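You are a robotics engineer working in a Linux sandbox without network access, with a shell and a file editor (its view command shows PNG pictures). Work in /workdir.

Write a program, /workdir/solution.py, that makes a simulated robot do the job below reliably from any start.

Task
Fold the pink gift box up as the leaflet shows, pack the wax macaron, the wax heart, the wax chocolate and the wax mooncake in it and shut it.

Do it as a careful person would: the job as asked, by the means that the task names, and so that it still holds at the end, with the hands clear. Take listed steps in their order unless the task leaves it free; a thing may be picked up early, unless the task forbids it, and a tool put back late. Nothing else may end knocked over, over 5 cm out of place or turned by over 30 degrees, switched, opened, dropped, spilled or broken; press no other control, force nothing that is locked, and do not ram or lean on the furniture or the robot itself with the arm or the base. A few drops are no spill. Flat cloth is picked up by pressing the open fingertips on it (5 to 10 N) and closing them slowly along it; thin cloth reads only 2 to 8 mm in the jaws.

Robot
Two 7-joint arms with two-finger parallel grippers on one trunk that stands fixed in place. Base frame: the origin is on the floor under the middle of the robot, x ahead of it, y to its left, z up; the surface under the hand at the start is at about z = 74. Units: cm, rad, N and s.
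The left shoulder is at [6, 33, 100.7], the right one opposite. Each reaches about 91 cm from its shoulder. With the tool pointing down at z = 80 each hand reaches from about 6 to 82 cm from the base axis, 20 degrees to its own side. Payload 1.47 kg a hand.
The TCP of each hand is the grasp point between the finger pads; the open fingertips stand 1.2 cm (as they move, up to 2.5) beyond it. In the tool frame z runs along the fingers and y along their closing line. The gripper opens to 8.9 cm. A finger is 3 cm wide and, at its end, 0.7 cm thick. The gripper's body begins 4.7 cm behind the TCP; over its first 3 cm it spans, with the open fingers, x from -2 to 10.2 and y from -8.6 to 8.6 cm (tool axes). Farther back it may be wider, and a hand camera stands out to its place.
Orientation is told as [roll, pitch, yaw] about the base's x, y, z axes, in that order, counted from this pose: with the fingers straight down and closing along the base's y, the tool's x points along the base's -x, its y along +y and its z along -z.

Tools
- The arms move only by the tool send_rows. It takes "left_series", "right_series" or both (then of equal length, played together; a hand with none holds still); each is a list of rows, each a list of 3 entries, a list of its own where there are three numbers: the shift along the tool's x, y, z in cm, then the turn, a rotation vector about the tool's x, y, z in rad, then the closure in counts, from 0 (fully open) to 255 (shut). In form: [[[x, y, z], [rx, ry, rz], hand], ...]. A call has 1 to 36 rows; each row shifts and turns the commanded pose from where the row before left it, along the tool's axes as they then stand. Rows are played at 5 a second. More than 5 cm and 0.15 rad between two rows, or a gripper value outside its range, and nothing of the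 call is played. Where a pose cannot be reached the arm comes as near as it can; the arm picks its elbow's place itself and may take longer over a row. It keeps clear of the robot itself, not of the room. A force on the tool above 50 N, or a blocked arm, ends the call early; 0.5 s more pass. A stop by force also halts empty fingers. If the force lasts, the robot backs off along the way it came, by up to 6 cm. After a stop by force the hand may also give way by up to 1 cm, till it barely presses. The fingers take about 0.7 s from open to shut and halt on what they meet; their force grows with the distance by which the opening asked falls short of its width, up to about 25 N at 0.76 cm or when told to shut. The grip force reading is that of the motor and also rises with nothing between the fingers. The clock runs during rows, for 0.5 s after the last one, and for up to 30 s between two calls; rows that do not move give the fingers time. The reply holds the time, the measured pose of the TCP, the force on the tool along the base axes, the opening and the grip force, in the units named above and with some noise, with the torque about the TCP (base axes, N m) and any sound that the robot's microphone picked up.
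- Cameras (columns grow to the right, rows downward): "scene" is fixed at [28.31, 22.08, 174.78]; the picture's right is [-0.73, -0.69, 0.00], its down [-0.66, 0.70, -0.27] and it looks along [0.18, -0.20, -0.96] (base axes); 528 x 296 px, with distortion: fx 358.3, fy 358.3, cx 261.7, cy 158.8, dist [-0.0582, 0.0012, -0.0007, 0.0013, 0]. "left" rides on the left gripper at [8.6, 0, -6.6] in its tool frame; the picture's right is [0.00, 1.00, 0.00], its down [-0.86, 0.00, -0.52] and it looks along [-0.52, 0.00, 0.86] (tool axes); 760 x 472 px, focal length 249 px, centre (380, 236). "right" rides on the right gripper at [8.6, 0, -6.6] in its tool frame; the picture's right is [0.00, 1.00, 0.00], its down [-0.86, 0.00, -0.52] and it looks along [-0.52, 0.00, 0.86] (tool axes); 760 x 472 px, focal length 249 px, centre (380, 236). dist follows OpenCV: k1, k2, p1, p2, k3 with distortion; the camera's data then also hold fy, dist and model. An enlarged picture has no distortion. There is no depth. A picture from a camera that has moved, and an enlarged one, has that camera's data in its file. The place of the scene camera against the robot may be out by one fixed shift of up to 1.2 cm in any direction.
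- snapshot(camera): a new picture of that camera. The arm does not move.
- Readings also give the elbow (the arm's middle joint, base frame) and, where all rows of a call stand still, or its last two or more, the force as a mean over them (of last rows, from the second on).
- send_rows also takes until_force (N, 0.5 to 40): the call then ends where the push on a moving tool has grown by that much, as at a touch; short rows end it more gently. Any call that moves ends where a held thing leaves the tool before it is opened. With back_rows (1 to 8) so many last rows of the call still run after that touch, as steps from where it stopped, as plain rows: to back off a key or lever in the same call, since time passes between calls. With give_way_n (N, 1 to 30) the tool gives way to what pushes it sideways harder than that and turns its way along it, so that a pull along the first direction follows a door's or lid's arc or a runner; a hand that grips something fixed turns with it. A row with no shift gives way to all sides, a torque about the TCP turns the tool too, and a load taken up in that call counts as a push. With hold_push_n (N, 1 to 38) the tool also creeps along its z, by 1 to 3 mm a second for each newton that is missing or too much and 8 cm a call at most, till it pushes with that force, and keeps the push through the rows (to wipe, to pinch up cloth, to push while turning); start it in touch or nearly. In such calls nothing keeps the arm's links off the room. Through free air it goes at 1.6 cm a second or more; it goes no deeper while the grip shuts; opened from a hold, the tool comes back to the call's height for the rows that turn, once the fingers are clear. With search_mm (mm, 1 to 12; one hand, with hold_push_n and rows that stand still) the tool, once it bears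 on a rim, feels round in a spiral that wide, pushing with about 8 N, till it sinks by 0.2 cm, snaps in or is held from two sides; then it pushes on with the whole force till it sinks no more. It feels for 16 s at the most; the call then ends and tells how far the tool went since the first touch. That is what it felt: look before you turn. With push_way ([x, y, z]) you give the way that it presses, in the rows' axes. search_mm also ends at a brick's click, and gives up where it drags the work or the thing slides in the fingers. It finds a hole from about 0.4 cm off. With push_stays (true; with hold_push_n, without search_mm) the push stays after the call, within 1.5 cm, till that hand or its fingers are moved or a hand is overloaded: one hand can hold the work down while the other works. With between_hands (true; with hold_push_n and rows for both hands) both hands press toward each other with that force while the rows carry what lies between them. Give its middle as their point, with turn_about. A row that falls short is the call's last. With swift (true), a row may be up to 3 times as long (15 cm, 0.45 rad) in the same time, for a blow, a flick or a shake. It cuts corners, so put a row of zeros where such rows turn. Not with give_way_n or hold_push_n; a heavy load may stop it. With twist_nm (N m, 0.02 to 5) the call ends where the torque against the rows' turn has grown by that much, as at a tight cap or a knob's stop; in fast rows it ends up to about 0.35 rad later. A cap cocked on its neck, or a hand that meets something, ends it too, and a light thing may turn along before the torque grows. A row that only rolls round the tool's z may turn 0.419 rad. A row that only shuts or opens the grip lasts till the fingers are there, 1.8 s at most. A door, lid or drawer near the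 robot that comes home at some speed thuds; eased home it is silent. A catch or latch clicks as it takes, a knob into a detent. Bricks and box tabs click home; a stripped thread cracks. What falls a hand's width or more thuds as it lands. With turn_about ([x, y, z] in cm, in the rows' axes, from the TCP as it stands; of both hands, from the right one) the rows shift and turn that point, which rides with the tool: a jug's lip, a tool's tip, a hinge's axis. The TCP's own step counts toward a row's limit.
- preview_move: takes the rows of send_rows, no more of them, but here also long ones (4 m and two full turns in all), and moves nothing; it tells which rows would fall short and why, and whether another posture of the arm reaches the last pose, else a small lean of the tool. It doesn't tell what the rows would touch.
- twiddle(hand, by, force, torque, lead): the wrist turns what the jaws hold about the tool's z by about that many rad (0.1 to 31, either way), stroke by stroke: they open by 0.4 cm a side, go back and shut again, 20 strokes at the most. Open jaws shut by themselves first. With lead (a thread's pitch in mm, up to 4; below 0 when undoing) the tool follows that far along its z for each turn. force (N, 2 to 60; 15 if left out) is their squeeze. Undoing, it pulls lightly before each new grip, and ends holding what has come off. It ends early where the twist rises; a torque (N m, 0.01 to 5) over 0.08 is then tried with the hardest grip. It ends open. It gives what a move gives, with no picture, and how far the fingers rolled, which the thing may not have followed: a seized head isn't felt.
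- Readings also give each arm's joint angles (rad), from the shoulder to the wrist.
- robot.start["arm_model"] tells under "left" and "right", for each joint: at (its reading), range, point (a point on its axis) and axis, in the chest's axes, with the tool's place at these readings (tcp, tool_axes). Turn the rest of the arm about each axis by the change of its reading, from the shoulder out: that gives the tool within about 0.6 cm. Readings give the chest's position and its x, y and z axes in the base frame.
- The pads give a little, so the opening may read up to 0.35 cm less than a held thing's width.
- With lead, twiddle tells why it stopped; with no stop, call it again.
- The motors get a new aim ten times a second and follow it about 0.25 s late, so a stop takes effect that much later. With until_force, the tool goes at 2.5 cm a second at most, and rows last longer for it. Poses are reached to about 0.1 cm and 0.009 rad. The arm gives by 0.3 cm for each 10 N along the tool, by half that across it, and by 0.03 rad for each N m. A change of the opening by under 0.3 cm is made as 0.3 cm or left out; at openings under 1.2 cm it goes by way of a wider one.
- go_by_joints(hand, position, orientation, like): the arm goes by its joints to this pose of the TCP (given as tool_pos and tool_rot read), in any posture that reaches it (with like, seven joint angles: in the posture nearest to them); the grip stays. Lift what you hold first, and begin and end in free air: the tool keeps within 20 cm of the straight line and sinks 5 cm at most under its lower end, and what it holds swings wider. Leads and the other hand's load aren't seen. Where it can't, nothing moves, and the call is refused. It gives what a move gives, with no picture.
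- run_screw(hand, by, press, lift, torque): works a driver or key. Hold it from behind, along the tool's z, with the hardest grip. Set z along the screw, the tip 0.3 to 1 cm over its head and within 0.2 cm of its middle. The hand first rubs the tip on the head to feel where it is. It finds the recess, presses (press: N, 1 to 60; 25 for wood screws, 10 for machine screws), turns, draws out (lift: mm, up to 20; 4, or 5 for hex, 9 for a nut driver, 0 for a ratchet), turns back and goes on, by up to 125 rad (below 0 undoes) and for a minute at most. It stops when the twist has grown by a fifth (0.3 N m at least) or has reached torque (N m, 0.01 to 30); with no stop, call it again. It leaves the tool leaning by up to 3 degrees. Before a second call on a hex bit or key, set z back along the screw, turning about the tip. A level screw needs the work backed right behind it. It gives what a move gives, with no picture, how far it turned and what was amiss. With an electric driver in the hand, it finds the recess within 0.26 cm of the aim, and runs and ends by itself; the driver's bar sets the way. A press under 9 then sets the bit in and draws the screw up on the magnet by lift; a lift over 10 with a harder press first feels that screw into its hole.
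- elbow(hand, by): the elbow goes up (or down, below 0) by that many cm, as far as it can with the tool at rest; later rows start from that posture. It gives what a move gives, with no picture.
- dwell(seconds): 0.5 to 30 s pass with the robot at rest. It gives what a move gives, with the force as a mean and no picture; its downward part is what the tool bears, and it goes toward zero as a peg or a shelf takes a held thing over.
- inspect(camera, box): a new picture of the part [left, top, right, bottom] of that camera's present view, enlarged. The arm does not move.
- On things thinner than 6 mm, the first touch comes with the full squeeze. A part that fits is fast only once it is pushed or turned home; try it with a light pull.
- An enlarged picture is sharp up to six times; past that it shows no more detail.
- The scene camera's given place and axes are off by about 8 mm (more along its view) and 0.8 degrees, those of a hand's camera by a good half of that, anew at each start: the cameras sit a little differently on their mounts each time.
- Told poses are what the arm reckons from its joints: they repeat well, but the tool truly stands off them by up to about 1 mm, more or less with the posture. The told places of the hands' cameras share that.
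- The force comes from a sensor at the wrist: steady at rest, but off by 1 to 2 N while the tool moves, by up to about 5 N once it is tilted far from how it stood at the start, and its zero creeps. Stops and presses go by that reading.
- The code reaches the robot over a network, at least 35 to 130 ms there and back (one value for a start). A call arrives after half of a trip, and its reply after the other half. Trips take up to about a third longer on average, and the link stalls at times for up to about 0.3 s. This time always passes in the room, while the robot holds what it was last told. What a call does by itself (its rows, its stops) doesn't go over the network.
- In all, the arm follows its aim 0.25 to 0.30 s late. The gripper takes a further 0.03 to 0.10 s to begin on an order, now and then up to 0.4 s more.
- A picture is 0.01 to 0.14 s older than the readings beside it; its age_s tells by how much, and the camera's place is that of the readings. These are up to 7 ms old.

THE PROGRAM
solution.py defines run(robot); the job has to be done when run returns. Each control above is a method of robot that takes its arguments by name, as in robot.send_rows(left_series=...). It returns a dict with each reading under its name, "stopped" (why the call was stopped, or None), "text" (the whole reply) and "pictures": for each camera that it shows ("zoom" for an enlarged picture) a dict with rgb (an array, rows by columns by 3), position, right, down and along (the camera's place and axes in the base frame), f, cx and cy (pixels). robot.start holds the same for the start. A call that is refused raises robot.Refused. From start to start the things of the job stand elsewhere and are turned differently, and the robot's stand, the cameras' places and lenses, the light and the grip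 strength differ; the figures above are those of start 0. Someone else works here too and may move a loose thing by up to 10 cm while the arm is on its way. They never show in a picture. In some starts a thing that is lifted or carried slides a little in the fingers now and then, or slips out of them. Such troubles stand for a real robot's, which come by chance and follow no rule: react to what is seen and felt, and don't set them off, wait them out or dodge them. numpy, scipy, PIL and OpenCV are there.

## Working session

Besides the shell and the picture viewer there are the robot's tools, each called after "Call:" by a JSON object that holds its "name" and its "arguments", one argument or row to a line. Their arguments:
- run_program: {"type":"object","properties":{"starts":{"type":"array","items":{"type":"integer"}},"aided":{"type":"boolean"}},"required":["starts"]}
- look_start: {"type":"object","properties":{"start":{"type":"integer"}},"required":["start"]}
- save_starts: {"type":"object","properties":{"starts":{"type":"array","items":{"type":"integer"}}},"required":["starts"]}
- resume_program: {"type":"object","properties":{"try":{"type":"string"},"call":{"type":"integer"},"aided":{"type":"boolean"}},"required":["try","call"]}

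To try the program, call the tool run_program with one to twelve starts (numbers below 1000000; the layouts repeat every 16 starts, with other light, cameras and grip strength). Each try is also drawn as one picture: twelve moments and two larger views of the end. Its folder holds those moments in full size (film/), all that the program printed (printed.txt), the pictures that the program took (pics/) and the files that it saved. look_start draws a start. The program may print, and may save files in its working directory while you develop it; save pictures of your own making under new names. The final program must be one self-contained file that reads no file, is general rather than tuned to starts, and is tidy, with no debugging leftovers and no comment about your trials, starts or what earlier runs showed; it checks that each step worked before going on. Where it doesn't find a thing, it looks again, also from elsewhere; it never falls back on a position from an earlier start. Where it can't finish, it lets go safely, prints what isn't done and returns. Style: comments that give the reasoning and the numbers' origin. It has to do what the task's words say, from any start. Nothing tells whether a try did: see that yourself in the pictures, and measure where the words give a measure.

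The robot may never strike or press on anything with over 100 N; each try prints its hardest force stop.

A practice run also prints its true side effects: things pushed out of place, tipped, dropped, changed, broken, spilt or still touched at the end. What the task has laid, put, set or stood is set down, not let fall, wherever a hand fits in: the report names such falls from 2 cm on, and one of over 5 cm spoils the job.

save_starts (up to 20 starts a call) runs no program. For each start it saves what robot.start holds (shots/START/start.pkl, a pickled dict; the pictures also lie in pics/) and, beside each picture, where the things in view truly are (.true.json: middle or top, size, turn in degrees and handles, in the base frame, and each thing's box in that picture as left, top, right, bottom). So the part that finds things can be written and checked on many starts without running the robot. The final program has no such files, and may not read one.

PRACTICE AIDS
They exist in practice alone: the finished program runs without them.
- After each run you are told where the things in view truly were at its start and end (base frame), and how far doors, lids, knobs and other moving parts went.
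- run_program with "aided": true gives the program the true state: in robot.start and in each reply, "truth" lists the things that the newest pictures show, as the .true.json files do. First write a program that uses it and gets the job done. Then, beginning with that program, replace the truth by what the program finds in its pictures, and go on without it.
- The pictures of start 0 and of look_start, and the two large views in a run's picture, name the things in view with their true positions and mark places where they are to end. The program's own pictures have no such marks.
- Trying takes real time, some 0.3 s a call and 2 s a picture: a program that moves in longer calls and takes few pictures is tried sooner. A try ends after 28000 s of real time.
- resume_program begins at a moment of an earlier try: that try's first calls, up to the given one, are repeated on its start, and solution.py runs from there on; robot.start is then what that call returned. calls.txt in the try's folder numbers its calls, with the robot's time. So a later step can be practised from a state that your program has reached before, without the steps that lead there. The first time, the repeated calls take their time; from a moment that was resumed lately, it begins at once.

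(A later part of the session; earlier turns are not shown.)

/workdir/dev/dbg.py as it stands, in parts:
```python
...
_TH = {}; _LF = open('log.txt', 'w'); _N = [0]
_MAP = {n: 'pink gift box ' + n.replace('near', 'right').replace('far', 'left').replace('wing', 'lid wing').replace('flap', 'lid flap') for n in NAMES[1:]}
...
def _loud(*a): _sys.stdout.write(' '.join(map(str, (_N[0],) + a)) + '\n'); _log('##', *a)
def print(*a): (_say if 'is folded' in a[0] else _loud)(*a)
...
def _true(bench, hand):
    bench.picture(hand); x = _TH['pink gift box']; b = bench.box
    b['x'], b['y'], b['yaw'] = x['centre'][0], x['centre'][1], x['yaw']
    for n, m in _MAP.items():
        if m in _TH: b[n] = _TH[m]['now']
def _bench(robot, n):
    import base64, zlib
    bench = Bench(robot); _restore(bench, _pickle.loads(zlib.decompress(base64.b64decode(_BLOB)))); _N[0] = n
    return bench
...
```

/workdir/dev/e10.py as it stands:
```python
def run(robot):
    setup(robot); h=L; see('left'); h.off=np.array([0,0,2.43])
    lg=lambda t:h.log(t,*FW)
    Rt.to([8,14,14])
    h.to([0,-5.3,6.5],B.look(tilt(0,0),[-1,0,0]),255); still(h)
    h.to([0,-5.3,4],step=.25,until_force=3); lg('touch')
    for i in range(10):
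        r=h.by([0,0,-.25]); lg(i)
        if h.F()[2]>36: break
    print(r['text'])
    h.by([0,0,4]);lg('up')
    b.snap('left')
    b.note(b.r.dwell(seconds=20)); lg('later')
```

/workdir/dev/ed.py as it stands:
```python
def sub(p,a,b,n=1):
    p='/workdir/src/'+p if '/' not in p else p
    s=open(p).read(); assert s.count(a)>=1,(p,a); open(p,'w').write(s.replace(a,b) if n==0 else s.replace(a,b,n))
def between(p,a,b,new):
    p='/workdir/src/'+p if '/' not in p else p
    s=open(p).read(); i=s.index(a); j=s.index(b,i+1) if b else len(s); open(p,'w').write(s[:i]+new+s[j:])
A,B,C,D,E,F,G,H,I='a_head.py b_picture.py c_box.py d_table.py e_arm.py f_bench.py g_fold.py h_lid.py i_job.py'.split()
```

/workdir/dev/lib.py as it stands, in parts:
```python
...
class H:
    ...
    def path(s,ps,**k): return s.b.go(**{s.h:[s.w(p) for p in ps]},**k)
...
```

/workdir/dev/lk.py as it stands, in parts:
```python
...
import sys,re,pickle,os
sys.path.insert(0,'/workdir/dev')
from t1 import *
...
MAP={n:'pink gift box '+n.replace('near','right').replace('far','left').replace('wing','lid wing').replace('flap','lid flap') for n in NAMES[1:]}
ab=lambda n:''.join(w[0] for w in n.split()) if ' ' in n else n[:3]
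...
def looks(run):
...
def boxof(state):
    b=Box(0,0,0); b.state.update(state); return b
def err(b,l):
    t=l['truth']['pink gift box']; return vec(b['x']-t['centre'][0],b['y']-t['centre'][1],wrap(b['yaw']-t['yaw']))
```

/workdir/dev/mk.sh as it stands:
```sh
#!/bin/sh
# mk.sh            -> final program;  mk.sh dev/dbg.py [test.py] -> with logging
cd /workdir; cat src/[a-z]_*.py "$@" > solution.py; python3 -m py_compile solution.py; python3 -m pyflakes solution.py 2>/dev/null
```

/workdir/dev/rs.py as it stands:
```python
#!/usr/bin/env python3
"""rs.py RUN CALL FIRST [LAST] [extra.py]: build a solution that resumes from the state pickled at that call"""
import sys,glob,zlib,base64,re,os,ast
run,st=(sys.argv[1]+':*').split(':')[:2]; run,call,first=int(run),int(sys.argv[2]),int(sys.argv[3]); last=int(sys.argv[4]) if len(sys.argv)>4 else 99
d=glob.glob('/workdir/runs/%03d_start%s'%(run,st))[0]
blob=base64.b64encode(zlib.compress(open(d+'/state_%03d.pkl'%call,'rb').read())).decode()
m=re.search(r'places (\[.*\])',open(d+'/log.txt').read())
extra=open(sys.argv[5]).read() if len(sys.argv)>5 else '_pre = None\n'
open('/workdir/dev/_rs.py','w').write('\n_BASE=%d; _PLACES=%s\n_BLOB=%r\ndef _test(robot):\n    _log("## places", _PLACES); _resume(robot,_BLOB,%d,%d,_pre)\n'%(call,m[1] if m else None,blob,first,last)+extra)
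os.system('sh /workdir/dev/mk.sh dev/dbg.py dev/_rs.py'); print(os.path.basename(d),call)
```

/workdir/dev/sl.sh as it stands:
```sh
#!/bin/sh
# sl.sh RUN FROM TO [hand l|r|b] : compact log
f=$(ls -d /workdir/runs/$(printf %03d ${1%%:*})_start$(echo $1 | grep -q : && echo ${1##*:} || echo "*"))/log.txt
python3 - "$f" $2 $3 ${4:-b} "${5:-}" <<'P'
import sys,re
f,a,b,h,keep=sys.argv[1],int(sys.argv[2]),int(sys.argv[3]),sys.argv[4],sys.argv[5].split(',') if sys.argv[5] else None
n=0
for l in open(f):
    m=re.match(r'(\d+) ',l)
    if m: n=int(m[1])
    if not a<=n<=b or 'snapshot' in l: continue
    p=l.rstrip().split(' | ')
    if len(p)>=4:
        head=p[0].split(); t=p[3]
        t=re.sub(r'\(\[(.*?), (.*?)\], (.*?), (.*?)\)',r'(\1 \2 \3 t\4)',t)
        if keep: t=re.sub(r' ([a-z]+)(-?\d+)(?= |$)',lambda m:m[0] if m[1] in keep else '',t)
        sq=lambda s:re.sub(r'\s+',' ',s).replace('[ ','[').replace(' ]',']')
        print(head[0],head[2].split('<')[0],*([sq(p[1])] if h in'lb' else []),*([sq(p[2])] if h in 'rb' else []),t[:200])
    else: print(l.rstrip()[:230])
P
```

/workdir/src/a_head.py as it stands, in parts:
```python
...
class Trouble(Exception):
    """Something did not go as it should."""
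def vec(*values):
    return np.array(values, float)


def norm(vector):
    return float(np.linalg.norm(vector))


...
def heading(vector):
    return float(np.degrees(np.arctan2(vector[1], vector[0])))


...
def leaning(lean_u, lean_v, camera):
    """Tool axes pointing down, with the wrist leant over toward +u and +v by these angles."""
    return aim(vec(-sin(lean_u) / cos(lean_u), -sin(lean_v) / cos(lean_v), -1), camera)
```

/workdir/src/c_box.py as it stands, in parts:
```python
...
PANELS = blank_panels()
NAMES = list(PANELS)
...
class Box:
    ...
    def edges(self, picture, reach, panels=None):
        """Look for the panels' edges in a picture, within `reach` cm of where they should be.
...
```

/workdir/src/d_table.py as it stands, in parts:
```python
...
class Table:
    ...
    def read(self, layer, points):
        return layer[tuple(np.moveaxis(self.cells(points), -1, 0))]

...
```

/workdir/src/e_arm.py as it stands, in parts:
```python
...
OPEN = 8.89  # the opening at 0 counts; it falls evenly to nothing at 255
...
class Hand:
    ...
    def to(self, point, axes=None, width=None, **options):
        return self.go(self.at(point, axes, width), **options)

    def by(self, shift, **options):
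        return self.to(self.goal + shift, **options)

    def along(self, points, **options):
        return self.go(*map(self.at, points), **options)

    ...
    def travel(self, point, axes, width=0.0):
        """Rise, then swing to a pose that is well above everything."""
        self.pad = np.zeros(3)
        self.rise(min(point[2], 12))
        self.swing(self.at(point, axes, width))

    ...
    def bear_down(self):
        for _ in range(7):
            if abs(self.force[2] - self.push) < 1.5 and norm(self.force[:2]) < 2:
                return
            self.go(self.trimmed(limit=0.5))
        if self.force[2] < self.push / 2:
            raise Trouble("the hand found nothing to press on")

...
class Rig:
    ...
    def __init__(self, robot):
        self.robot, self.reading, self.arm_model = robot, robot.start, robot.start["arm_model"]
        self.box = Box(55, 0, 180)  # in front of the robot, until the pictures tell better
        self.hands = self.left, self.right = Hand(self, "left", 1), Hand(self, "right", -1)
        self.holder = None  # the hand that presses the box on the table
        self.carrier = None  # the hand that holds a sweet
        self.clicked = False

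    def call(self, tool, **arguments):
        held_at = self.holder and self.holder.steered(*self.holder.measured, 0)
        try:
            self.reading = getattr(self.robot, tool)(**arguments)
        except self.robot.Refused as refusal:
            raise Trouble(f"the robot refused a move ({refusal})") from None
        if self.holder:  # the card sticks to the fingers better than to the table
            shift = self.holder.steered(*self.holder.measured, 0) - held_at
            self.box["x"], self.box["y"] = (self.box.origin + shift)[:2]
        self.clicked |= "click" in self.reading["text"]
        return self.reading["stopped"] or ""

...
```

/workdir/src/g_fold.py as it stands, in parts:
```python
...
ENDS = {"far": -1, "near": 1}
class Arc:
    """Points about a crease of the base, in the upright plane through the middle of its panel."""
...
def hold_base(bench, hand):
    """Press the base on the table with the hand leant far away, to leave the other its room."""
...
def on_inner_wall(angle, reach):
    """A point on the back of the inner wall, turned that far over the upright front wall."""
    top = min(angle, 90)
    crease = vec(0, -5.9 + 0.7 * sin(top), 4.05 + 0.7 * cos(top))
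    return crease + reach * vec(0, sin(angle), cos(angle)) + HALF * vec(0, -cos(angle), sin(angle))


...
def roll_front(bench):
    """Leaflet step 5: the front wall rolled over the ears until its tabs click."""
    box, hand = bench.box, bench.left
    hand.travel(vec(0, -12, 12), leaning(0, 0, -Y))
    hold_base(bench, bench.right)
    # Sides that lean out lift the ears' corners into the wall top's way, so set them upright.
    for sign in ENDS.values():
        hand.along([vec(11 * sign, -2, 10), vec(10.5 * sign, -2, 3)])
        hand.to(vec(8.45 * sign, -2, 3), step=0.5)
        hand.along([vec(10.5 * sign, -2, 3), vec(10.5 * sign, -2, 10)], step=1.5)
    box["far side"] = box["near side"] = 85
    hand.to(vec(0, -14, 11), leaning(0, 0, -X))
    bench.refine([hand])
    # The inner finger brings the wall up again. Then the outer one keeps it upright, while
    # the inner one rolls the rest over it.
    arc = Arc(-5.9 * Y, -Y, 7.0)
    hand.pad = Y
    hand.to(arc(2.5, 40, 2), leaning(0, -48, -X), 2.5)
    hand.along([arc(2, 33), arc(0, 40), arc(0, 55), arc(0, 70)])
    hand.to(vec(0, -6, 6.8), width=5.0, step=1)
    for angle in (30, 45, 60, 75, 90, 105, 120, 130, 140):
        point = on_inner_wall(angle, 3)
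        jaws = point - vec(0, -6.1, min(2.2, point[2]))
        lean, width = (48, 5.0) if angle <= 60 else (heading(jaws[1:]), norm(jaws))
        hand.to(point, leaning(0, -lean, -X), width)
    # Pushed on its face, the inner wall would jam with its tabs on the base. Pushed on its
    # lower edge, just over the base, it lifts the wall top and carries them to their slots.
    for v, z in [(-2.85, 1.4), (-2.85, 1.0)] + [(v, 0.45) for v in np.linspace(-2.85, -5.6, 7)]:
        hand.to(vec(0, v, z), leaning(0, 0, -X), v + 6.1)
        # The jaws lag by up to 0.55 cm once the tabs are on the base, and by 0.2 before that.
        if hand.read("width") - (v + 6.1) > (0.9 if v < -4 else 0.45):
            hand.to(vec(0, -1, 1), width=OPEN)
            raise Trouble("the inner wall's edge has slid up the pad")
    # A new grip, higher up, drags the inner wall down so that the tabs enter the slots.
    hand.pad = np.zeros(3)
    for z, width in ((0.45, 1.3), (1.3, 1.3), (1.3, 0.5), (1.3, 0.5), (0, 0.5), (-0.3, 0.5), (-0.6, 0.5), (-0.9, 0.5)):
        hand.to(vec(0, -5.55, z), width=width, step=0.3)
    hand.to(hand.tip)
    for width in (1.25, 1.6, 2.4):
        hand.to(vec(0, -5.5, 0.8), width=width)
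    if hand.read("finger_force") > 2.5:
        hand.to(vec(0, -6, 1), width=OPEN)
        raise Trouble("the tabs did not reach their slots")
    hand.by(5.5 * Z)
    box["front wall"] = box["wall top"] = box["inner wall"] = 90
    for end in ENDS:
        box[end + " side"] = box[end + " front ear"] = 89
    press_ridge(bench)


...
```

```bash
cd /workdir; sh dev/sl.sh 85 363 391 l fw,wt,iw | cut -c1-150 | grep -v bear_down
```

```text
363 roll_front:1414 l [-0.07 -3.38 6.79] F[-0.2 -2.7 0.9] w5.04 (52.7 -1.9 -180.0 t0) fw76 wt36 iw69
364 roll_front:1414 l [-0.04 -2.85 6.18] F[-0.2 -3.7 1.6] w5.04 (52.7 -1.9 -180.0 t0) fw86 wt36 iw69
365 roll_front:1414 l [-0.02 -2.41 5.24] F[-0.3 -3.2 0.5] w4.76 (52.7 -1.9 -180.0 t0) fw87 wt36 iw69
366 roll_front:1414 l [0.03 -2.28 4.16] F[-1.1 -3.1 -0.9] w4.45 (52.7 -1.9 -180.0 t0) fw86 wt36 iw69
367 roll_front:1414 l [0.08 -2.26 3.37] F[-0. -1.7 -0.3] w3.95 (52.6 -2.3 -180.0 t0) fw80 wt44 iw74 stopped in row 2 (left hand): the held thing left 
##   ! 367 roll_front:1414<_test:1902 stopped in row 2 (left hand): the held thing left the tool; the commanded pose is now the measured one
374 roll_front:1414 l [0.02 -2.41 3.37] F[0.7 -3.1 -0.6] w4.03 (52.7 -2.3 -180.0 t0) fw78 wt44 iw73
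375 roll_front:1414 l [-0. -2.65 2.69] F[1. -2.5 0.2] w3.85 (52.7 -2.3 -180.0 t0) fw79 wt30 iw89
376 roll_front:1414 l [-0.01 -2.92 2.27] F[0.3 -2.4 1.6] w3.64 (52.7 -2.3 -180.0 t0) fw81 wt20 iw105
377 roll_front:1414 l [-0.01 -3.08 2.21] F[3.1 -3. 7.2] w3.51 (52.7 -2.3 -180.0 t0) fw83 wt10 iw114
378 roll_front:1418 l [0.01 -2.86 1.48] F[0.1 2. 0.9] w3.41 (52.7 -2.3 -180.0 t0) fw84 wt34 iw101
379 roll_front:1418 l [-0.1 -3.02 0.83] F[-0.2 1.6 0.9] w3.33 (52.7 -2.2 -179.0 t0) fw84 wt48 iw93 stopped in row 1 (left hand): the held thing left t
##   ! 379 roll_front:1418<_test:1902 stopped in row 1 (left hand): the held thing left the tool; the commanded pose is now the measured one
384 roll_front:1418 l [0.03 -2.93 0.83] F[-2.9 -1.3 -0.2] w3.33 (52.7 -2.1 -179.0 t0) fw85 wt45 iw93
385 roll_front:1418 l [0.14 -3.15 0.32] F[-0.5 -3.5 0.] w3.80 (52.7 -2.1 -179.0 t0) fw80 wt12 iw106
386 roll_front:1421 l [0.12 -0.93 1.02] F[-0.1 -0.2 -0.1] w8.89 (52.7 -2.1 -179.0 t0) fw51 wt29 iw70
## the inner wall's edge has slid up the pad
387 rise:700 l [0.08 -0.93 0.99] F[-0.2 -0.1 -0.4] w8.89 (52.4 -2.3 -179.0 t0) fw50 wt29 iw70
388 grip:649 l [0.09 -0.93 1.] F[-0. -0.2 -0.] w8.89 (52.4 -2.3 -179.0 t0) fw50 wt29 iw70
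389 let_go:1755 l [0.04 -0.97 6.98] F[-0. -0.2 -0.5] w8.89 (52.4 -2.3 -179.0 t0) fw50 wt29 iw70
390 let_go:1755 l [0.03 -0.95 6.95] F[-0. -0.2 -0.5] w8.89 (52.4 -2.3 -179.0 t0) fw50 wt29 iw70
## end calls 391 clock 573.6 real 64
```

```bash
cd /workdir; python3 - <<'E'
import glob,re
for f in sorted(glob.glob('runs/0[678]*/log.txt')):
    prev=None
    for l in open(f):
        m=re.match(r'(\d+) (\d+) roll_front:\d+.*?\| l \[(.*?)\] F\[(.*?)\] w([\d.]+)',l)
        if not m: continue
        tip=list(map(float,m[3].split())); w=float(m[5])
        if prev and 0.2<tip[2]<3 and 2<prev[1]<4 and w-prev[1]>0.38 and w<5 and tip[1]>-4.5:
            print(f[5:16],m[1],m[2],prev,tip,w,m[4],re.findall(r'(?:fw|wt|iw)-?\d+',l), prevang)
        prev=(tip,w); prevang=re.findall(r'(?:fw|wt|iw)-?\d+',l)
E
sh dev/sl.sh 75:9 308 318 l fw,wt,iw | cut -c1-150
```

```text
083_start11 312 476 ([0.06, -3.14, 2.01], 2.96) [-0.05, -2.81, 1.52] 3.36 -0.  -1.5  6.  ['fw91', 'wt99', 'iw35'] ['fw91', 'wt99', 'iw34']
083_start12 242 379 ([-0.07, -3.12, 2.01], 2.92) [-0.1, -2.76, 1.49] 3.36 -1.2  0.3  4.1 ['fw91', 'wt98', 'iw36'] ['fw91', 'wt99', 'iw35']
083_start14 317 482 ([0.02, -2.9, 1.08], 3.35) [0.07, -3.02, 0.33] 3.8  2.2 -2.5 -1.8 ['fw84', 'wt54', 'iw77'] ['fw89', 'wt98', 'iw42']
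083_start14 439 639 ([-0.07, -3.26, 2.07], 2.83) [0.01, -2.93, 1.49] 3.33 -0.9 -1.6  1.  ['fw89', 'wt44', 'iw92'] ['fw91', 'wt53', 'iw87']
083_start14 511 728 ([0.04, -3.26, 2.07], 2.91) [0.12, -2.94, 1.51] 3.33 -0.5 -1.4  1.7 ['fw89', 'wt51', 'iw86'] ['fw90', 'wt52', 'iw86']
083_start7/ 276 434 ([-0.06, -3.07, 2.15], 2.88) [0.0, -2.72, 1.63] 3.32 0.4 0.5 4.  ['fw91', 'wt98', 'iw36'] ['fw91', 'wt98', 'iw34']
084_start14 452 651 ([0.04, -3.24, 2.12], 2.89) [0.08, -2.92, 1.56] 3.33 -0.7 -1.2  1.8 ['fw89', 'wt52', 'iw86'] ['fw91', 'wt52', 'iw86']
084_start14 520 735 ([-0.04, -3.25, 2.06], 2.81) [0.02, -2.88, 1.5] 3.35 -0.  -2.1  2.7 ['fw89', 'wt51', 'iw85'] ['fw91', 'wt52', 'iw88']
084_start14 609 842 ([0.03, -3.22, 2.05], 2.91) [0.1, -2.91, 1.53] 3.35 -1.4 -1.2  1.3 ['fw89', 'wt51', 'iw85'] ['fw91', 'wt52', 'iw86']
085_start14 385 567 ([0.03, -2.93, 0.83], 3.33) [0.14, -3.15, 0.32] 3.8 -0.5 -3.5  0.  ['fw80', 'wt12', 'iw106'] ['fw85', 'wt45', 'iw93']
308 roll_front:1362 l [0.12 -2.23 3.61] F[0.5 -1.1 3.6] w4.07 (49.6 -0.1 -178.0 t0) fw91 wt88 iw11
309 roll_front:1362 l [0.1 -2.45 2.96] F[0.5 -0. 4.1] w3.64 (49.6 -0.1 -178.0 t0) fw91 wt98 iw13
310 roll_front:1362 l [0.11 -2.76 2.51] F[0.9 -0.7 5.4] w3.28 (49.6 -0.1 -178.0 t0) fw91 wt98 iw22
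311 roll_front:1362 l [0.11 -3. 2.01] F[0. 0.4 4.2] w3.12 (49.6 -0.1 -178.0 t0) fw91 wt98 iw34
312 roll_front:1367 l [0.14 -2.86 1.58] F[0.1 -0.7 4.1] w3.23 (49.6 -0.1 -178.0 t0) fw90 wt98 iw38
313 roll_front:1367 l [0.15 -2.63 1.05] F[-0.6 1.5 1.6] w3.56 (49.6 -0.1 -178.0 t0) fw90 wt98 iw37
314 roll_front:1367 l [0.13 -2.91 0.44] F[0.1 -1.4 0.3] w3.68 (49.6 -0.5 -178.0 t0) fw79 wt56 iw25 stopped in row 1 (left hand): the held thing left t
##   ! 314 roll_front:1367 stopped in row 1 (left hand): the held thing left the tool; the commanded pose is now the measured one
315 bear_down:731 l [0.14 -2.97 0.44] F[-0.4 -1.6 0.4] w3.68 (49.6 -0.5 -178.0 t0) fw80 wt56 iw25
316 bear_down:731 l [0.16 -2.93 0.45] F[-0.7 -1.7 0.5] w3.68 (49.6 -0.5 -178.0 t0) fw80 wt56 iw25
317 bear_down:731 l [0.17 -2.92 0.45] F[-0.9 -1.6 0.4] w3.68 (49.6 -0.5 -178.0 t0) fw80 wt55 iw25
318 bear_down:731 l [0.17 -2.93 0.45] F[-0.8 -1.5 0.] w3.68 (49.6 -0.5 -178.0 t0) fw80 wt55 iw25
```

```bash
cd /workdir; cat > dev/x2.py <<'E'
_pre=None
def _ang(): return tuple(round(_TH[_MAP[n]]['now']) for n in ('front wall','wall top','inner wall'))
def _pass(b,path,dv,dz):
    hand=b.left; off=vec(0,dv,dz); hand.pad=np.zeros(3)
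    hand.to(vec(0,-14,11),leaning(0,0,-X))
    arc = Arc(-5.9 * Y, -Y, 7.0); hand.pad=Y
    hand.to(arc(2.5, 40, 2), leaning(0, -48, -X), 2.5)
    hand.along([arc(2, 33), arc(0, 40), arc(0, 55), arc(0, 70)])
    hand.to(vec(0, -6, 6.8), width=5.0, step=1)
    for angle in (30, 45, 60, 75, 90, 105, 120, 130, 140):
        point = on_inner_wall(angle, 3)
        jaws = point - vec(0, -6.1, min(2.2, point[2]))
        lean, width = (48, 5.0) if angle <= 60 else (heading(jaws[1:]), norm(jaws))
        hand.to(point+off, leaning(0, -lean, -X), width)
    out=[_ang()]
    for v,z in path:
        hand.to(vec(0,v,z)+off,leaning(0,0,-X),v+6.1); out.append(_ang())
        if hand.read('width')-(v+6.1)>0.45: out.append('W');break
    _loud(len(path),dv,dz,*['%d/%d/%d'%o if o!='W' else o for o in out])
    hand.to(vec(0,-1,1),width=OPEN); hand.to(vec(0,-1,11))
OLD=[(-2.85,1.4),(-2.85,1.0),(-2.85,.45),(-3.3,.45),(-3.6,.45)]
NEW=[(-3.47,1.35),(-3.5,.9),(-3.5,.45)]
def _test(robot):
    b=_bench(robot,_BASE); hand=b.left
    hand.travel(vec(0, -12, 12), leaning(0, 0, -Y)); hold_base(b,b.right)
    hand.to(vec(0,-14,11),leaning(0,0,-X))
    rng=np.random.default_rng(1)
    for i in range(16):
        _true(b,hand)
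        try: _pass(b,OLD if i%2 else NEW,round(rng.uniform(-.2,.2),2),round(rng.uniform(-.1,.1),2))
        except Trouble as t: _loud(t); break
        b.right.bear_down()
E
python3 dev/rs.py 83:14 280 4 4 dev/x2.py
```

```text
083_start14 280
```

Call:
{"name": "resume_program", "arguments": {
  "try": "083_start14",
  "call": 280,
  "aided": true
}}

```text
start 14: the program ran to its end; ended at 860 s after 375 calls; force stops 0; side effects: sweet box is still touched; picture: runs/086_start14/film.png
truly, at the start (base frame, cm): pink gift box middle [63.1, 4.4, 74.1], turned 160.0 degrees; wax macaron middle [71.9, 28.5, 75.0], turned -45.0 degrees; pink gift box inside top [63.1, 4.3, 74.3], turned 160.0 degrees; wax heart middle [57.0, 25.4, 74.9], turned -31.0 degrees; wax chocolate middle [53.9, -22.6, 74.8], turned -170.0 degrees; wax mooncake middle [56.1, -28.9, 74.9], turned -151.0 degrees; core pin middle [52.0, 35.5, 77.3], turned -90.0 degrees; core pin middle [52.0, 39.5, 77.3], turned -90.0 degrees; pink gift box right front ear middle [56.8, 15.2, 74.1], turned to -0.0 degrees (shut 90.0, open 0.0); pink gift box right lid wing middle [49.8, -7.2, 74.1], turned to 0.0 degrees (shut 90.0, open 0.0); pink gift box lid flap middle [55.6, -16.4, 74.1], turned to 0.0 degrees (shut 90.0, open 0.0); core pin middle [52.0, 43.5, 77.3], turned -90.0 degrees; pink gift box right side middle [54.1, 7.7, 74.1], turned to 0.0 degrees (shut 90.0, open 0.0); pin block middle [52.0, 41.5, 75.0], turned -90.0 degrees; pink gift box lid middle [57.9, -9.9, 74.1], turned to -0.0 degrees (shut 90.0, open 0.0); brass thumb nut middle [62.0, 37.5, 74.8], turned -90.0 degrees
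truly, at the end (base frame, cm): pink gift box middle [53.2, -3.7, 74.1], turned -179.0 degrees; wax macaron middle [71.9, 28.5, 75.0], turned -45.0 degrees; pink gift box inside top [53.2, -3.9, 74.3], turned -179.0 degrees; wax heart middle [57.0, 25.4, 74.9], turned -31.0 degrees; wax chocolate middle [64.1, -26.4, 74.8], turned -173.0 degrees; wax mooncake middle [56.3, -30.4, 74.9], turned -147.0 degrees; pink gift box back wall middle [53.4, -11.6, 74.1], turned to 0.2 degrees (shut 90.0, open 0.0); pink gift box right back ear middle [47.8, -9.4, 76.2], turned to 88.9 degrees (shut 90.0, open 0.0); pink gift box left back ear middle [58.9, -9.2, 76.3], turned to 88.1 degrees (shut 90.0, open 0.0); pink gift box inner wall middle [53.0, 3.5, 79.2], turned to 69.0 degrees (shut 90.0, open 0.0); pink gift box right side middle [45.4, -3.9, 76.1], turned to 86.7 degrees (shut 90.0, open 0.0); pink gift box wall top middle [53.0, 4.8, 77.5], turned to 13.2 degrees (shut 90.0, open 0.0); pink gift box left side middle [61.0, -3.5, 76.1], turned to 85.1 degrees (shut 90.0, open 0.0); pink gift box front wall middle [53.0, 3.4, 75.7], turned to 52.0 degrees (shut 90.0, open 0.0); pink gift box right front ear middle [47.7, 1.8, 76.2], turned to 89.6 degrees (shut 90.0, open 0.0); pink gift box left front ear middle [58.4, 2.0, 76.3], turned to 88.9 degrees (shut 90.0, open 0.0)
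truly, parts that move: pink gift box right front ear turns from 90 (shut) to 0 (open) degrees: -0 at the start, -29.1 to 152.7 on the way, 89.6 at the end; pink gift box right lid wing turns from 90 (shut) to 0 (open) degrees: 0 at the start, 0 to 0.3 on the way, 0.3 at the end; pink gift box lid flap turns from 90 (shut) to 0 (open) degrees: 0 at the start, 0 to 0.2 on the way, 0.2 at the end; pink gift box right side turns from 90 (shut) to 0 (open) degrees: 0 at the start, -0.3 to 146.6 on the way, 86.7 at the end; pink gift box lid turns from 90 (shut) to 0 (open) degrees: -0 at the start, -0.2 to -0 on the way, -0.1 at the end; pink gift box right back ear turns from 90 (shut) to 0 (open) degrees: 0 at the start, -29 to 153.1 on the way, 88.9 at the end; pink gift box front wall turns from 90 (shut) to 0 (open) degrees: -0 at the start, -0.1 to 92.5 on the way, 52 at the end; pink gift box wall top turns from 90 (shut) to 0 (open) degrees: -0 at the start, -0.1 to 54.7 on the way, 13.2 at the end
319 3 0.0 0.09 88/42/95 89/44/103 90/44/105 89/43/106
343 5 -0.14 0.09 82/8/81 84/8/78 W
360 3 -0.08 -0.02 82/10/112 84/10/116 W
383 5 0.13 -0.02 90/38/101 84/15/78 W
411 3 0.02 -0.09 86/16/116 89/29/120 90/33/125 88/36/112
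431 5 0.1 0.01 82/8/103 85/8/104 87/14/108 88/27/99 86/13/117 W
454 3 -0.07 0.06 82/8/107 82/8/108 W
475 5 -0.08 -0.01 89/36/104 88/34/101 88/33/102 88/33/101 88/22/116 88/18/121
498 3 -0.15 -0.02 79/9/97 78/10/97 W
518 5 -0.12 -0.05 83/8/112 87/16/109 88/11/122 85/26/96 84/8/117 W
543 3 0.1 -0.04 91/35/103 90/38/110 90/38/111 90/36/112
560 5 -0.01 0.1 81/7/98 84/8/96 W
585 3 0.18 0.04 91/35/103 91/37/109 89/37/112 89/36/112
611 5 0.02 -0.04 82/8/105 86/8/108 87/17/108 86/13/66 89/1/75 W
635 3 -0.14 0.09 81/7/106 80/8/107 W
652 5 0.01 -0.08 83/6/92 86/5/92 W
655 end calls 655 clock 859.6 real 664
```

```bash
cd /workdir; python3 - <<'E'
s=open('dev/x2.py').read()
s=s.replace("""    hand.to(vec(0,-14,11),leaning(0,0,-X))
    rng""","""    for sign in ENDS.values():
        hand.along([vec(11 * sign, -2, 10), vec(10.5 * sign, -2, 3)])
        hand.to(vec(8.45 * sign, -2, 3), step=0.5)
        hand.along([vec(10.5 * sign, -2, 3), vec(10.5 * sign, -2, 10)], step=1.5)
    hand.to(vec(0,-14,11),leaning(0,0,-X))
    rng""").replace("range(16)","range(10)").replace("OLD if i%2 else NEW","OLD if i%3==2 else NEW")
open('dev/x2.py','w').write(s)
E
python3 dev/rs.py 83:14 280 4 4 dev/x2.py
```

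```text
083_start14 280
```

Call:
{"name": "resume_program", "arguments": {
  "try": "083_start14",
  "call": 280,
  "aided": true
}}

```text
start 14: the program ran to its end; ended at 727 s after 259 calls; force stops 0; side effects: sweet box is still touched; picture: runs/087_start14/film.png
truly, at the start (base frame, cm): pink gift box middle [63.1, 4.4, 74.1], turned 160.0 degrees; wax macaron middle [71.9, 28.5, 75.0], turned -45.0 degrees; pink gift box inside top [63.1, 4.3, 74.3], turned 160.0 degrees; wax heart middle [57.0, 25.4, 74.9], turned -31.0 degrees; wax chocolate middle [53.9, -22.6, 74.8], turned -170.0 degrees; wax mooncake middle [56.1, -28.9, 74.9], turned -151.0 degrees; core pin middle [52.0, 35.5, 77.3], turned -90.0 degrees; core pin middle [52.0, 39.5, 77.3], turned -90.0 degrees; pink gift box right front ear middle [56.8, 15.2, 74.1], turned to -0.0 degrees (shut 90.0, open 0.0); pink gift box right lid wing middle [49.8, -7.2, 74.1], turned to 0.0 degrees (shut 90.0, open 0.0); pink gift box lid flap middle [55.6, -16.4, 74.1], turned to 0.0 degrees (shut 90.0, open 0.0); core pin middle [52.0, 43.5, 77.3], turned -90.0 degrees; pink gift box right side middle [54.1, 7.7, 74.1], turned to 0.0 degrees (shut 90.0, open 0.0); pin block middle [52.0, 41.5, 75.0], turned -90.0 degrees; pink gift box lid middle [57.9, -9.9, 74.1], turned to -0.0 degrees (shut 90.0, open 0.0); brass thumb nut middle [62.0, 37.5, 74.8], turned -90.0 degrees
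truly, at the end (base frame, cm): pink gift box middle [53.1, -2.3, 74.1], turned -180.0 degrees; wax macaron middle [71.9, 28.5, 75.0], turned -45.0 degrees; pink gift box inside top [53.1, -2.5, 74.3], turned -180.0 degrees; wax heart middle [57.0, 25.4, 74.9], turned -31.0 degrees; wax chocolate middle [64.1, -26.4, 74.8], turned -173.0 degrees; pink gift box back wall middle [53.1, -10.2, 74.1], turned to 0.3 degrees (shut 90.0, open 0.0); pink gift box right back ear middle [47.6, -8.0, 76.2], turned to 89.0 degrees (shut 90.0, open 0.0); pink gift box left back ear middle [58.7, -8.0, 76.3], turned to 88.2 degrees (shut 90.0, open 0.0); pink gift box inner wall middle [53.1, 4.2, 79.0], turned to 35.8 degrees (shut 90.0, open 0.0); pink gift box right side middle [45.4, -2.3, 76.1], turned to 87.9 degrees (shut 90.0, open 0.0); pink gift box wall top middle [53.1, 5.9, 77.5], turned to 57.3 degrees (shut 90.0, open 0.0); pink gift box left side middle [60.9, -2.3, 76.1], turned to 85.1 degrees (shut 90.0, open 0.0); pink gift box front wall middle [53.1, 4.8, 75.7], turned to 51.4 degrees (shut 90.0, open 0.0); pink gift box right front ear middle [47.8, 3.3, 76.2], turned to 88.7 degrees (shut 90.0, open 0.0); pink gift box lid middle [53.1, -17.6, 74.2], turned to -0.3 degrees (shut 90.0, open 0.0); pink gift box left front ear middle [58.5, 3.3, 76.3], turned to 88.8 degrees (shut 90.0, open 0.0)
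truly, parts that move: pink gift box right front ear turns from 90 (shut) to 0 (open) degrees: -0 at the start, -0 to 91.8 on the way, 88.7 at the end; pink gift box right lid wing turns from 90 (shut) to 0 (open) degrees: 0 at the start, 0 to 0.2 on the way, 0.2 at the end; pink gift box lid flap turns from 90 (shut) to 0 (open) degrees: 0 at the start, 0 to 0 on the way, 0 at the end; pink gift box right side turns from 90 (shut) to 0 (open) degrees: 0 at the start, 0 to 92.3 on the way, 87.9 at the end; pink gift box lid turns from 90 (shut) to 0 (open) degrees: -0 at the start, -0.3 to -0 on the way, -0.3 at the end; pink gift box inner wall turns from 90 (shut) to 0 (open) degrees: 1.4 at the start, 1.3 to 67.8 on the way, 35.8 at the end; pink gift box wall top turns from 90 (shut) to 0 (open) degrees: 15.2 at the start, 15.1 to 98.4 on the way, 57.3 at the end; pink gift box front wall turns from 90 (shut) to 0 (open) degrees: 46.2 at the start, 46 to 90.8 on the way, 51.4 at the end
329 3 0.0 0.09 90/98/35 90/97/46 90/98/49 90/98/52
348 3 -0.14 0.09 88/92/41 89/97/47 88/98/50 88/98/53
376 5 -0.08 -0.02 89/93/43 87/94/44 88/96/45 88/96/45 88/95/57 88/94/61
400 3 0.13 -0.02 91/88/49 89/94/52 90/96/54 90/97/56
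419 3 0.02 -0.09 89/88/50 89/94/53 89/96/54 89/97/56
446 5 0.1 0.01 90/88/49 90/89/47 90/91/49 89/90/49 88/90/57 89/91/65
477 3 -0.07 0.06 89/86/50 89/93/53 88/96/54 89/97/57
497 3 -0.08 -0.01 88/88/50 88/95/54 88/96/57 88/97/59
518 5 -0.15 -0.02 87/86/53 87/88/53 87/90/54 87/88/56 88/87/65 88/87/68
537 3 -0.12 -0.05 87/86/54 88/89/63 88/90/64 88/94/62
539 end calls 539 clock 726.9 real 507
```

```bash
cd /workdir; python3 - <<'E'
import sys; sys.path.insert(0,'/workdir/dev')
from ed import *
between(G,'''    for v, z in [(-2.85, 1.4)''','''    hand.by(5.5 * Z)''','''    for v, z in [(-3.5, 1.35), (-3.5, 0.9)] + [(v, 0.45) for v in np.linspace(-3.5, -5.6, 6)]:
        hand.to(vec(0, v, z), leaning(0, 0, -X), v + 6.1)
        # The jaws lag by 0.2 cm, and by up to 0.55 once the tabs are on the base. More means
        # that the edge has slid up the pad, where further squeezing would bend it out of shape.
        if hand.read("width") - (v + 6.1) > (0.9 if v < -3.6 else 0.45):
            hand.to(vec(0, -1, 1), width=OPEN)
            raise Trouble("the inner wall is wedged between the jaws")
    hand.pad = np.zeros(3)
    for width in (1.25, 1.6, 2.4):
        hand.to(vec(0, -5.5, 0.45), width=width)
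    if hand.read("finger_force") > 2.5:
        hand.to(vec(0, -6, 1), width=OPEN)
        raise Trouble("the tabs did not reach their slots")
''')
sub(E,'''        self.clicked = False
''','')
sub(E,'''        self.clicked |= "click" in self.reading["text"]
''','')
E
sed -n '/def roll_front/,/def press_ridge/p' src/g_fold.py | tail -32; python3 dev/rl.py 83:13 109; python3 dev/rl.py 83:11 145;  sh dev/sl.sh 83:13 100 112 r fs,ns | cut -c1-200; cat dev/lk.py | head -50
```

```text
    hand.pad = Y
    hand.to(arc(2.5, 40, 2), leaning(0, -48, -X), 2.5)
    hand.along([arc(2, 33), arc(0, 40), arc(0, 55), arc(0, 70)])
    hand.to(vec(0, -6, 6.8), width=5.0, step=1)
    for angle in (30, 45, 60, 75, 90, 105, 120, 130, 140):
        point = on_inner_wall(angle, 3)
        jaws = point - vec(0, -6.1, min(2.2, point[2]))
        lean, width = (48, 5.0) if angle <= 60 else (heading(jaws[1:]), norm(jaws))
        hand.to(point, leaning(0, -lean, -X), width)
    # Pushed on its face, the inner wall would jam with its tabs on the base. Pushed on its
    # lower edge, just over the base, it lifts the wall top and carries them to their slots.
    for v, z in [(-3.5, 1.35), (-3.5, 0.9)] + [(v, 0.45) for v in np.linspace(-3.5, -5.6, 6)]:
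        hand.to(vec(0, v, z), leaning(0, 0, -X), v + 6.1)
        # The jaws lag by 0.2 cm, and by up to 0.55 once the tabs are on the base. More means
        # that the edge has slid up the pad, where further squeezing would bend it out of shape.
        if hand.read("width") - (v + 6.1) > (0.9 if v < -3.6 else 0.45):
            hand.to(vec(0, -1, 1), width=OPEN)
            raise Trouble("the inner wall is wedged between the jaws")
    hand.pad = np.zeros(3)
    for width in (1.25, 1.6, 2.4):
        hand.to(vec(0, -5.5, 0.45), width=width)
    if hand.read("finger_force") > 2.5:
        hand.to(vec(0, -6, 1), width=OPEN)
        raise Trouble("the tabs did not reach their slots")
    hand.by(5.5 * Z)
    box["front wall"] = box["wall top"] = box["inner wall"] = 90
    for end in ENDS:
        box[end + " side"] = box[end + " front ear"] = 89
    press_ridge(bench)


def press_ridge(bench):
100 wait:785 r [5.51 0.89 1.76] F[6.9 0.9 6.7] w0.00 (49.0 1.4 -180.0 t0) ns151 fs83
101 fold_sides:1330 r [10.52 0.99 7.99] F[0.2 -0.4 -0.4] w0.00 (49.0 1.4 -180.0 t0) ns90 fs83
102 rise:700 r [10.57 0.93 10.03] F[0.2 -0.7 -0.4] w0.00 (49.0 1.4 -180.0 t0) ns90 fs83
103 rise:700 r [10.57 1.03 11.98] F[0.2 -0.3 -0.1] w0.00 (49.0 1.4 -180.0 t0) ns90 fs83
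104 swing:706 r [-0.04 11.97 12.07] F[-0.1 -0.4 -0.2] w0.00 (49.0 1.4 -180.0 t0) ns90 fs83
105 rise:700 r [0.03 11.93 12.] F[-0.3 -0.4 -0.4] w0.00 (48.7 1.5 -180.0 t0) ns90 fs83
106 rise:700 r [0.03 11.94 12.] F[0.1 -0.3 -0.4] w0.00 (48.7 1.5 -180.0 t0) ns90 fs83
107 swing:706 r [0.03 11.94 12.] F[0.1 -0.4 -0.7] w0.00 (48.7 1.5 -180.0 t0) fs83
## look 109 stand_by:956 s0.84 [48.79  1.47  0.58] err [ 0.09 -0.03  0.58] fs89/83 ns-4/90
110 swing:706 r [-0.12 11.92 12.] F[-0. -0.4 -0.6] w0.00 (48.7 1.5 -180.0 t0) ns90 fs83
look 111 hold_base:1242<fold_sides:1308 s0.70 [48.74  1.52  0.48] err [0.04 0.02 0.48]
112 press:721 r [-0.19 11.98 12.] F[-0.2 -0.1 -0.6] w0.00 (48.7 1.5 -180.0 t0) ns90 fs83
"""Offline access to the looks of a run."""
import sys,re,pickle,os
sys.path.insert(0,'/workdir/dev')
from t1 import *
from t3 import draw,grid
MAP={n:'pink gift box '+n.replace('near','right').replace('far','left').replace('wing','lid wing').replace('flap','lid flap') for n in NAMES[1:]}
ab=lambda n:''.join(w[0] for w in n.split()) if ' ' in n else n[:3]
def files(d):
    calls=[int(m[1]) for l in open(d+'/log.txt') if (m:=re.match(r'(\d+) .* snap',l))]
    fs=[f for f in sorted(glob.glob(d+'/pics/*.png'),key=lambda f:int(os.path.basename(f).split('_')[0])) if '/000_' not in f]
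    assert len(fs)>=len(calls),(len(fs),len(calls))
    return dict(zip(calls,fs[len(fs)-len(calls):]))
def looks(run):
    run,st=(str(run)+':*').split(':')[:2]; d=glob.glob('/workdir/runs/%03d_start%s'%(int(run),st))[0]; F=files(d)
    for l in pickle.load(open(d+'/looks.pkl','rb')):
        cams={}
        for k,(g,m) in l['cams'].items(): c=cams[k]=Camera(); c.grey=g; c.mount=m.copy()
        l['files']=[F[l['n']+1+i] for i in range(len(l['hands']))]
        assert all(h in f for h,f in zip(l['hands'],l['files']))
        l['P']=lambda l=l,cams=cams:[Picture(load(f),cams[h]) for h,f in zip(l['hands'],l['files'])]
        yield l
def boxof(state):
    b=Box(0,0,0); b.state.update(state); return b
def err(b,l):
    t=l['truth']['pink gift box']; return vec(b['x']-t['centre'][0],b['y']-t['centre'][1],wrap(b['yaw']-t['yaw']))Traceback (most recent call last):
  File "/workdir/dev/rl.py", line 25, in <module>
    if sel: grid(ims,2,.9)
            ~~~~^^^^^^^^^^
  File "/workdir/dev/t3.py", line 11, in grid
    cv2.imwrite('/workdir/view/a.png',np.vstack([np.hstack(ims[i:i+cols]) for i in range(0,len(ims),cols)]))
                                      ~~~~~~~~~^^^^^^^^^^^^^^^^^^^^^^^^^^^^^^^^^^^^^^^^^^^^^^^^^^^^^^^^^^^^
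    return _nx.concatenate(arrs, 0, dtype=dtype, casting=casting)
           ~~~~~~~~~~~~~~~^^^^^^^^^^^^^^^^^^^^^^^^^^^^^^^^^^^^^^^
ValueError: need at least one array to concatenate
Traceback (most recent call last):
  File "/workdir/dev/rl.py", line 25, in <module>
    if sel: grid(ims,2,.9)
            ~~~~^^^^^^^^^^
  File "/workdir/dev/t3.py", line 11, in grid
    cv2.imwrite('/workdir/view/a.png',np.vstack([np.hstack(ims[i:i+cols]) for i in range(0,len(ims),cols)]))
                                      ~~~~~~~~~^^^^^^^^^^^^^^^^^^^^^^^^^^^^^^^^^^^^^^^^^^^^^^^^^^^^^^^^^^^^
ValueError: need at least one array to concatenate
```

```bash
cd /workdir; python3 dev/rl.py 83:11 143; python3 dev/rl.py 83:13 107; cat dev/t3.py
```

```text
143 2 s0.85 [ 0.08 -0.01  0.16] fs84/76 ns-3/88 0.7s
107 2 s0.84 [ 0.09 -0.03  0.58] fs89/83 ns-4/90 0.7s
from t1 import *
import json
def draw(b,p,f,reach=.3):
    im=np.clip(cv2.imread(f)*1.25,0,255).astype(np.uint8); m=b.edges(p,reach)
    q=p.project(b.points(m['panel'],m['flat'],m['face']))
    for x,ok in zip(q,m['found']): cv2.circle(im,tuple(np.round(x).astype(int).tolist()),2,(0,255,0) if ok else (255,0,0),-1)
    cv2.putText(im,f.split('/')[-1][:-4],(4,16),0,.55,(0,0,255),2); return im
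def grid(ims,cols=3,sc=.7):
    ims=[cv2.resize(i,None,fx=sc,fy=sc,interpolation=cv2.INTER_AREA) for i in ims]
    while len(ims)%cols: ims.append(ims[0]*0)
    cv2.imwrite('/workdir/view/a.png',np.vstack([np.hstack(ims[i:i+cols]) for i in range(0,len(ims),cols)]))
if __name__=='__main__':
    cams={'left':Camera(),'right':Camera()}
    P=[Picture(load(f'/workdir/shots/2/pics/000_{h}.png'),cams[h]) for h in cams]
    b=Box(48.9,-6.1,177); print(b.fit(P,cameras=cams.values()),b.fit(P,cameras=cams.values()),b['x'],b['y'],b['yaw'],[c.mount for c in cams.values()])
    def T(f,xy,ang,free,d=8):
        b=Box(*xy); b['x']+=.3; b['y']-=.3
        for k,v in ang.items():
            for n in NAMES:
                if n==k or (n.endswith(k) and k in('side','front ear','back ear','wing')): b[n]=v+(d if n in free and n!='lid' else 0)*(.4 if n=='back wall' else 1)
        p=Picture(load(f),cams[f.split('_')[-1][:-4]]); t=time.time()
        s=b.fit([p],free); print(f[14:],'%.2f'%s,vec(b['x'],b['y'],b['yaw'])-xy,{k:round(b[k],1) for k in free},'%.2f'%(time.time()-t)); return draw(b,p,f)
    R='/workdir/runs/'; ims=[]
    tray={'side':89,'front ear':89.5,'back ear':80,'front wall':89.5,'wall top':88,'inner wall':92}
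    f28=sorted(glob.glob(R+'028_start2/pics/*.png')); print([f.split('/')[-1][:-4] for f in f28])
    ims.append(T(R+'056_start2/pics/349_right.png',(52.9,1.4,180),tray|{'back wall':40.2,'wing':97.5,'flap':38.5},['back wall','lid','flap','near wing','far wing']))
    ims.append(T(R+'061_start2/pics/356_left.png',(52.9,1.4,180),tray|{'back wall':40.2,'wing':97.5,'flap':38.5},['back wall','lid','near wing','far wing','near back ear','far back ear']))
    ims.append(T(sorted(glob.glob(R+'062_start2/pics/*left.png'))[-1],(53,2.4,181),tray|{'back wall':86.8,'lid':93.6,'wing':97.5,'flap':85},['back wall','lid']))
    ims.append(T(sorted(glob.glob(R+'052_start2/pics/*right.png'))[-1],(52.9,1.4,180),tray|{'back wall':46},['back wall','lid']))
    ims.append(T(sorted(glob.glob(R+'060_start2/pics/*left.png'))[-1],(52.5,-4.6,183),tray,['near back ear','far back ear']))
    for f in [f for f in f28 if '000_' not in f][-5:-1]:
        ims.append(T(f,(52.9,-4.2,180),{'side':83,'front ear':79,'back ear':79},[n for n in NAMES if 'side' in n or 'ear' in n.split()]))
    grid(ims)
```

View /workdir/view/a.png

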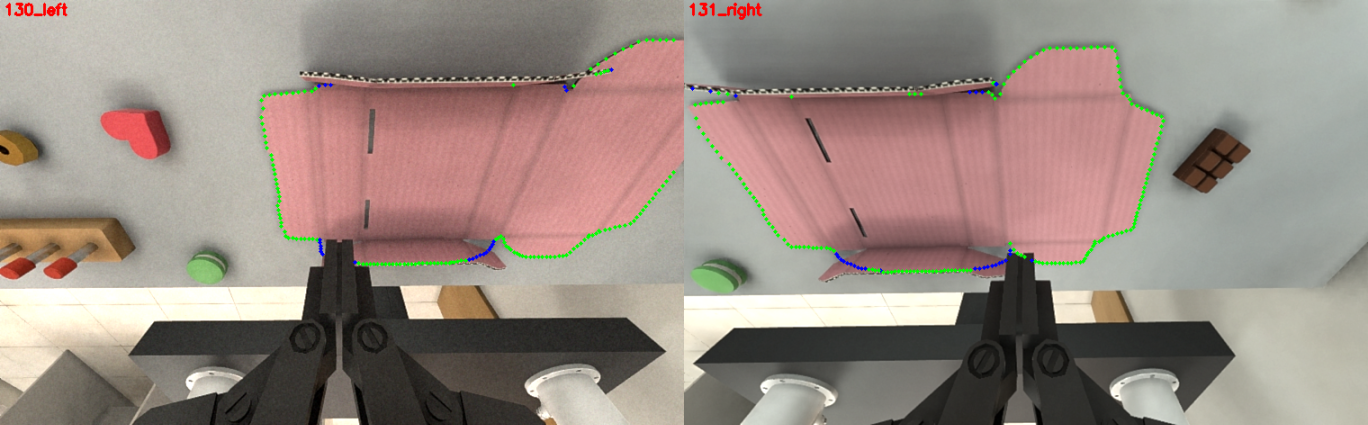

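```bash
cd /workdir; cat > dev/sc.py <<'E'
from rl import *
for run,n in (('83:13',107),('83:11',143),('83:14',155)):
    l=[l for l in looks(run) if l['n']==n][0]; P=l['P'](); b=boxof(l['before']); t=l['truth']
    print(run,err(b,l),{ab(k):(round(b[k]),round(t.get(MAP[k],{'now':-99})['now'])) for k in NAMES if 'side' in k or ' ear' in k})
    panels=[i for i,nm in enumerate(NAMES) if {nm,PANELS[nm][0]}&{'near side'}]
    for a in (-4,0,40,76,80,84,88,92,96):
        b['near side']=a
        f=np.concatenate([b.edges(p,.3,panels)['found'] for p in P]); print('  ',a,f.sum(),len(f),'%.1f'%(f.sum()-.6*len(f)),'%.1f'%(sum(map(b.overlap,P))/50))
E
cd dev; python3 sc.py
```

```text
83:13 [ 0.41 -0.01 -0.25] {'ns': (85, 90), 'nbe': (-10, -24), 'nfe': (-10, -24), 'fs': (84, 83), 'fbe': (-9, -7), 'ffe': (-10, -7)}
   -4 52 99 -7.4 3291.0
   0 60 101 -0.6 3300.8
   40 16 105 -47.0 3272.3
   76 43 116 -26.6 3290.2
   80 71 117 0.8 3298.7
   84 66 117 -4.2 3303.2
   88 60 117 -10.2 3303.7
   92 42 118 -28.8 3291.8
   96 2 115 -67.0 3274.3
83:11 [ 0.49  0.06 -0.88] {'ns': (85, 88), 'nbe': (-10, -28), 'nfe': (-10, -28), 'fs': (81, 76), 'fbe': (-10, -7), 'ffe': (-10, -7)}
   -4 45 99 -14.4 3217.8
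   0 52 100 -8.0 3228.4
   40 15 105 -48.0 3208.9
   76 71 117 0.8 3222.9
   80 63 117 -7.2 3228.4
   84 57 118 -13.8 3229.7
   88 49 118 -21.8 3220.4
   92 2 118 -68.8 3205.8
   96 1 114 -67.4 3190.3
83:14 [ 0.25  0.06 -1.24] {'ns': (85, 87), 'nbe': (-10, -14), 'nfe': (-10, -14), 'fs': (83, 83), 'fbe': (-9, -6), 'ffe': (-10, -6)}
   -4 56 99 -3.4 3059.6
   0 68 100 8.0 3069.8
   40 18 92 -37.2 3056.7
   76 59 117 -11.2 3076.2
   80 98 117 27.8 3082.9
   84 98 117 27.8 3089.2
   88 93 118 22.2 3087.9
   92 61 118 -9.8 3076.3
   96 16 115 -53.0 3058.5
```

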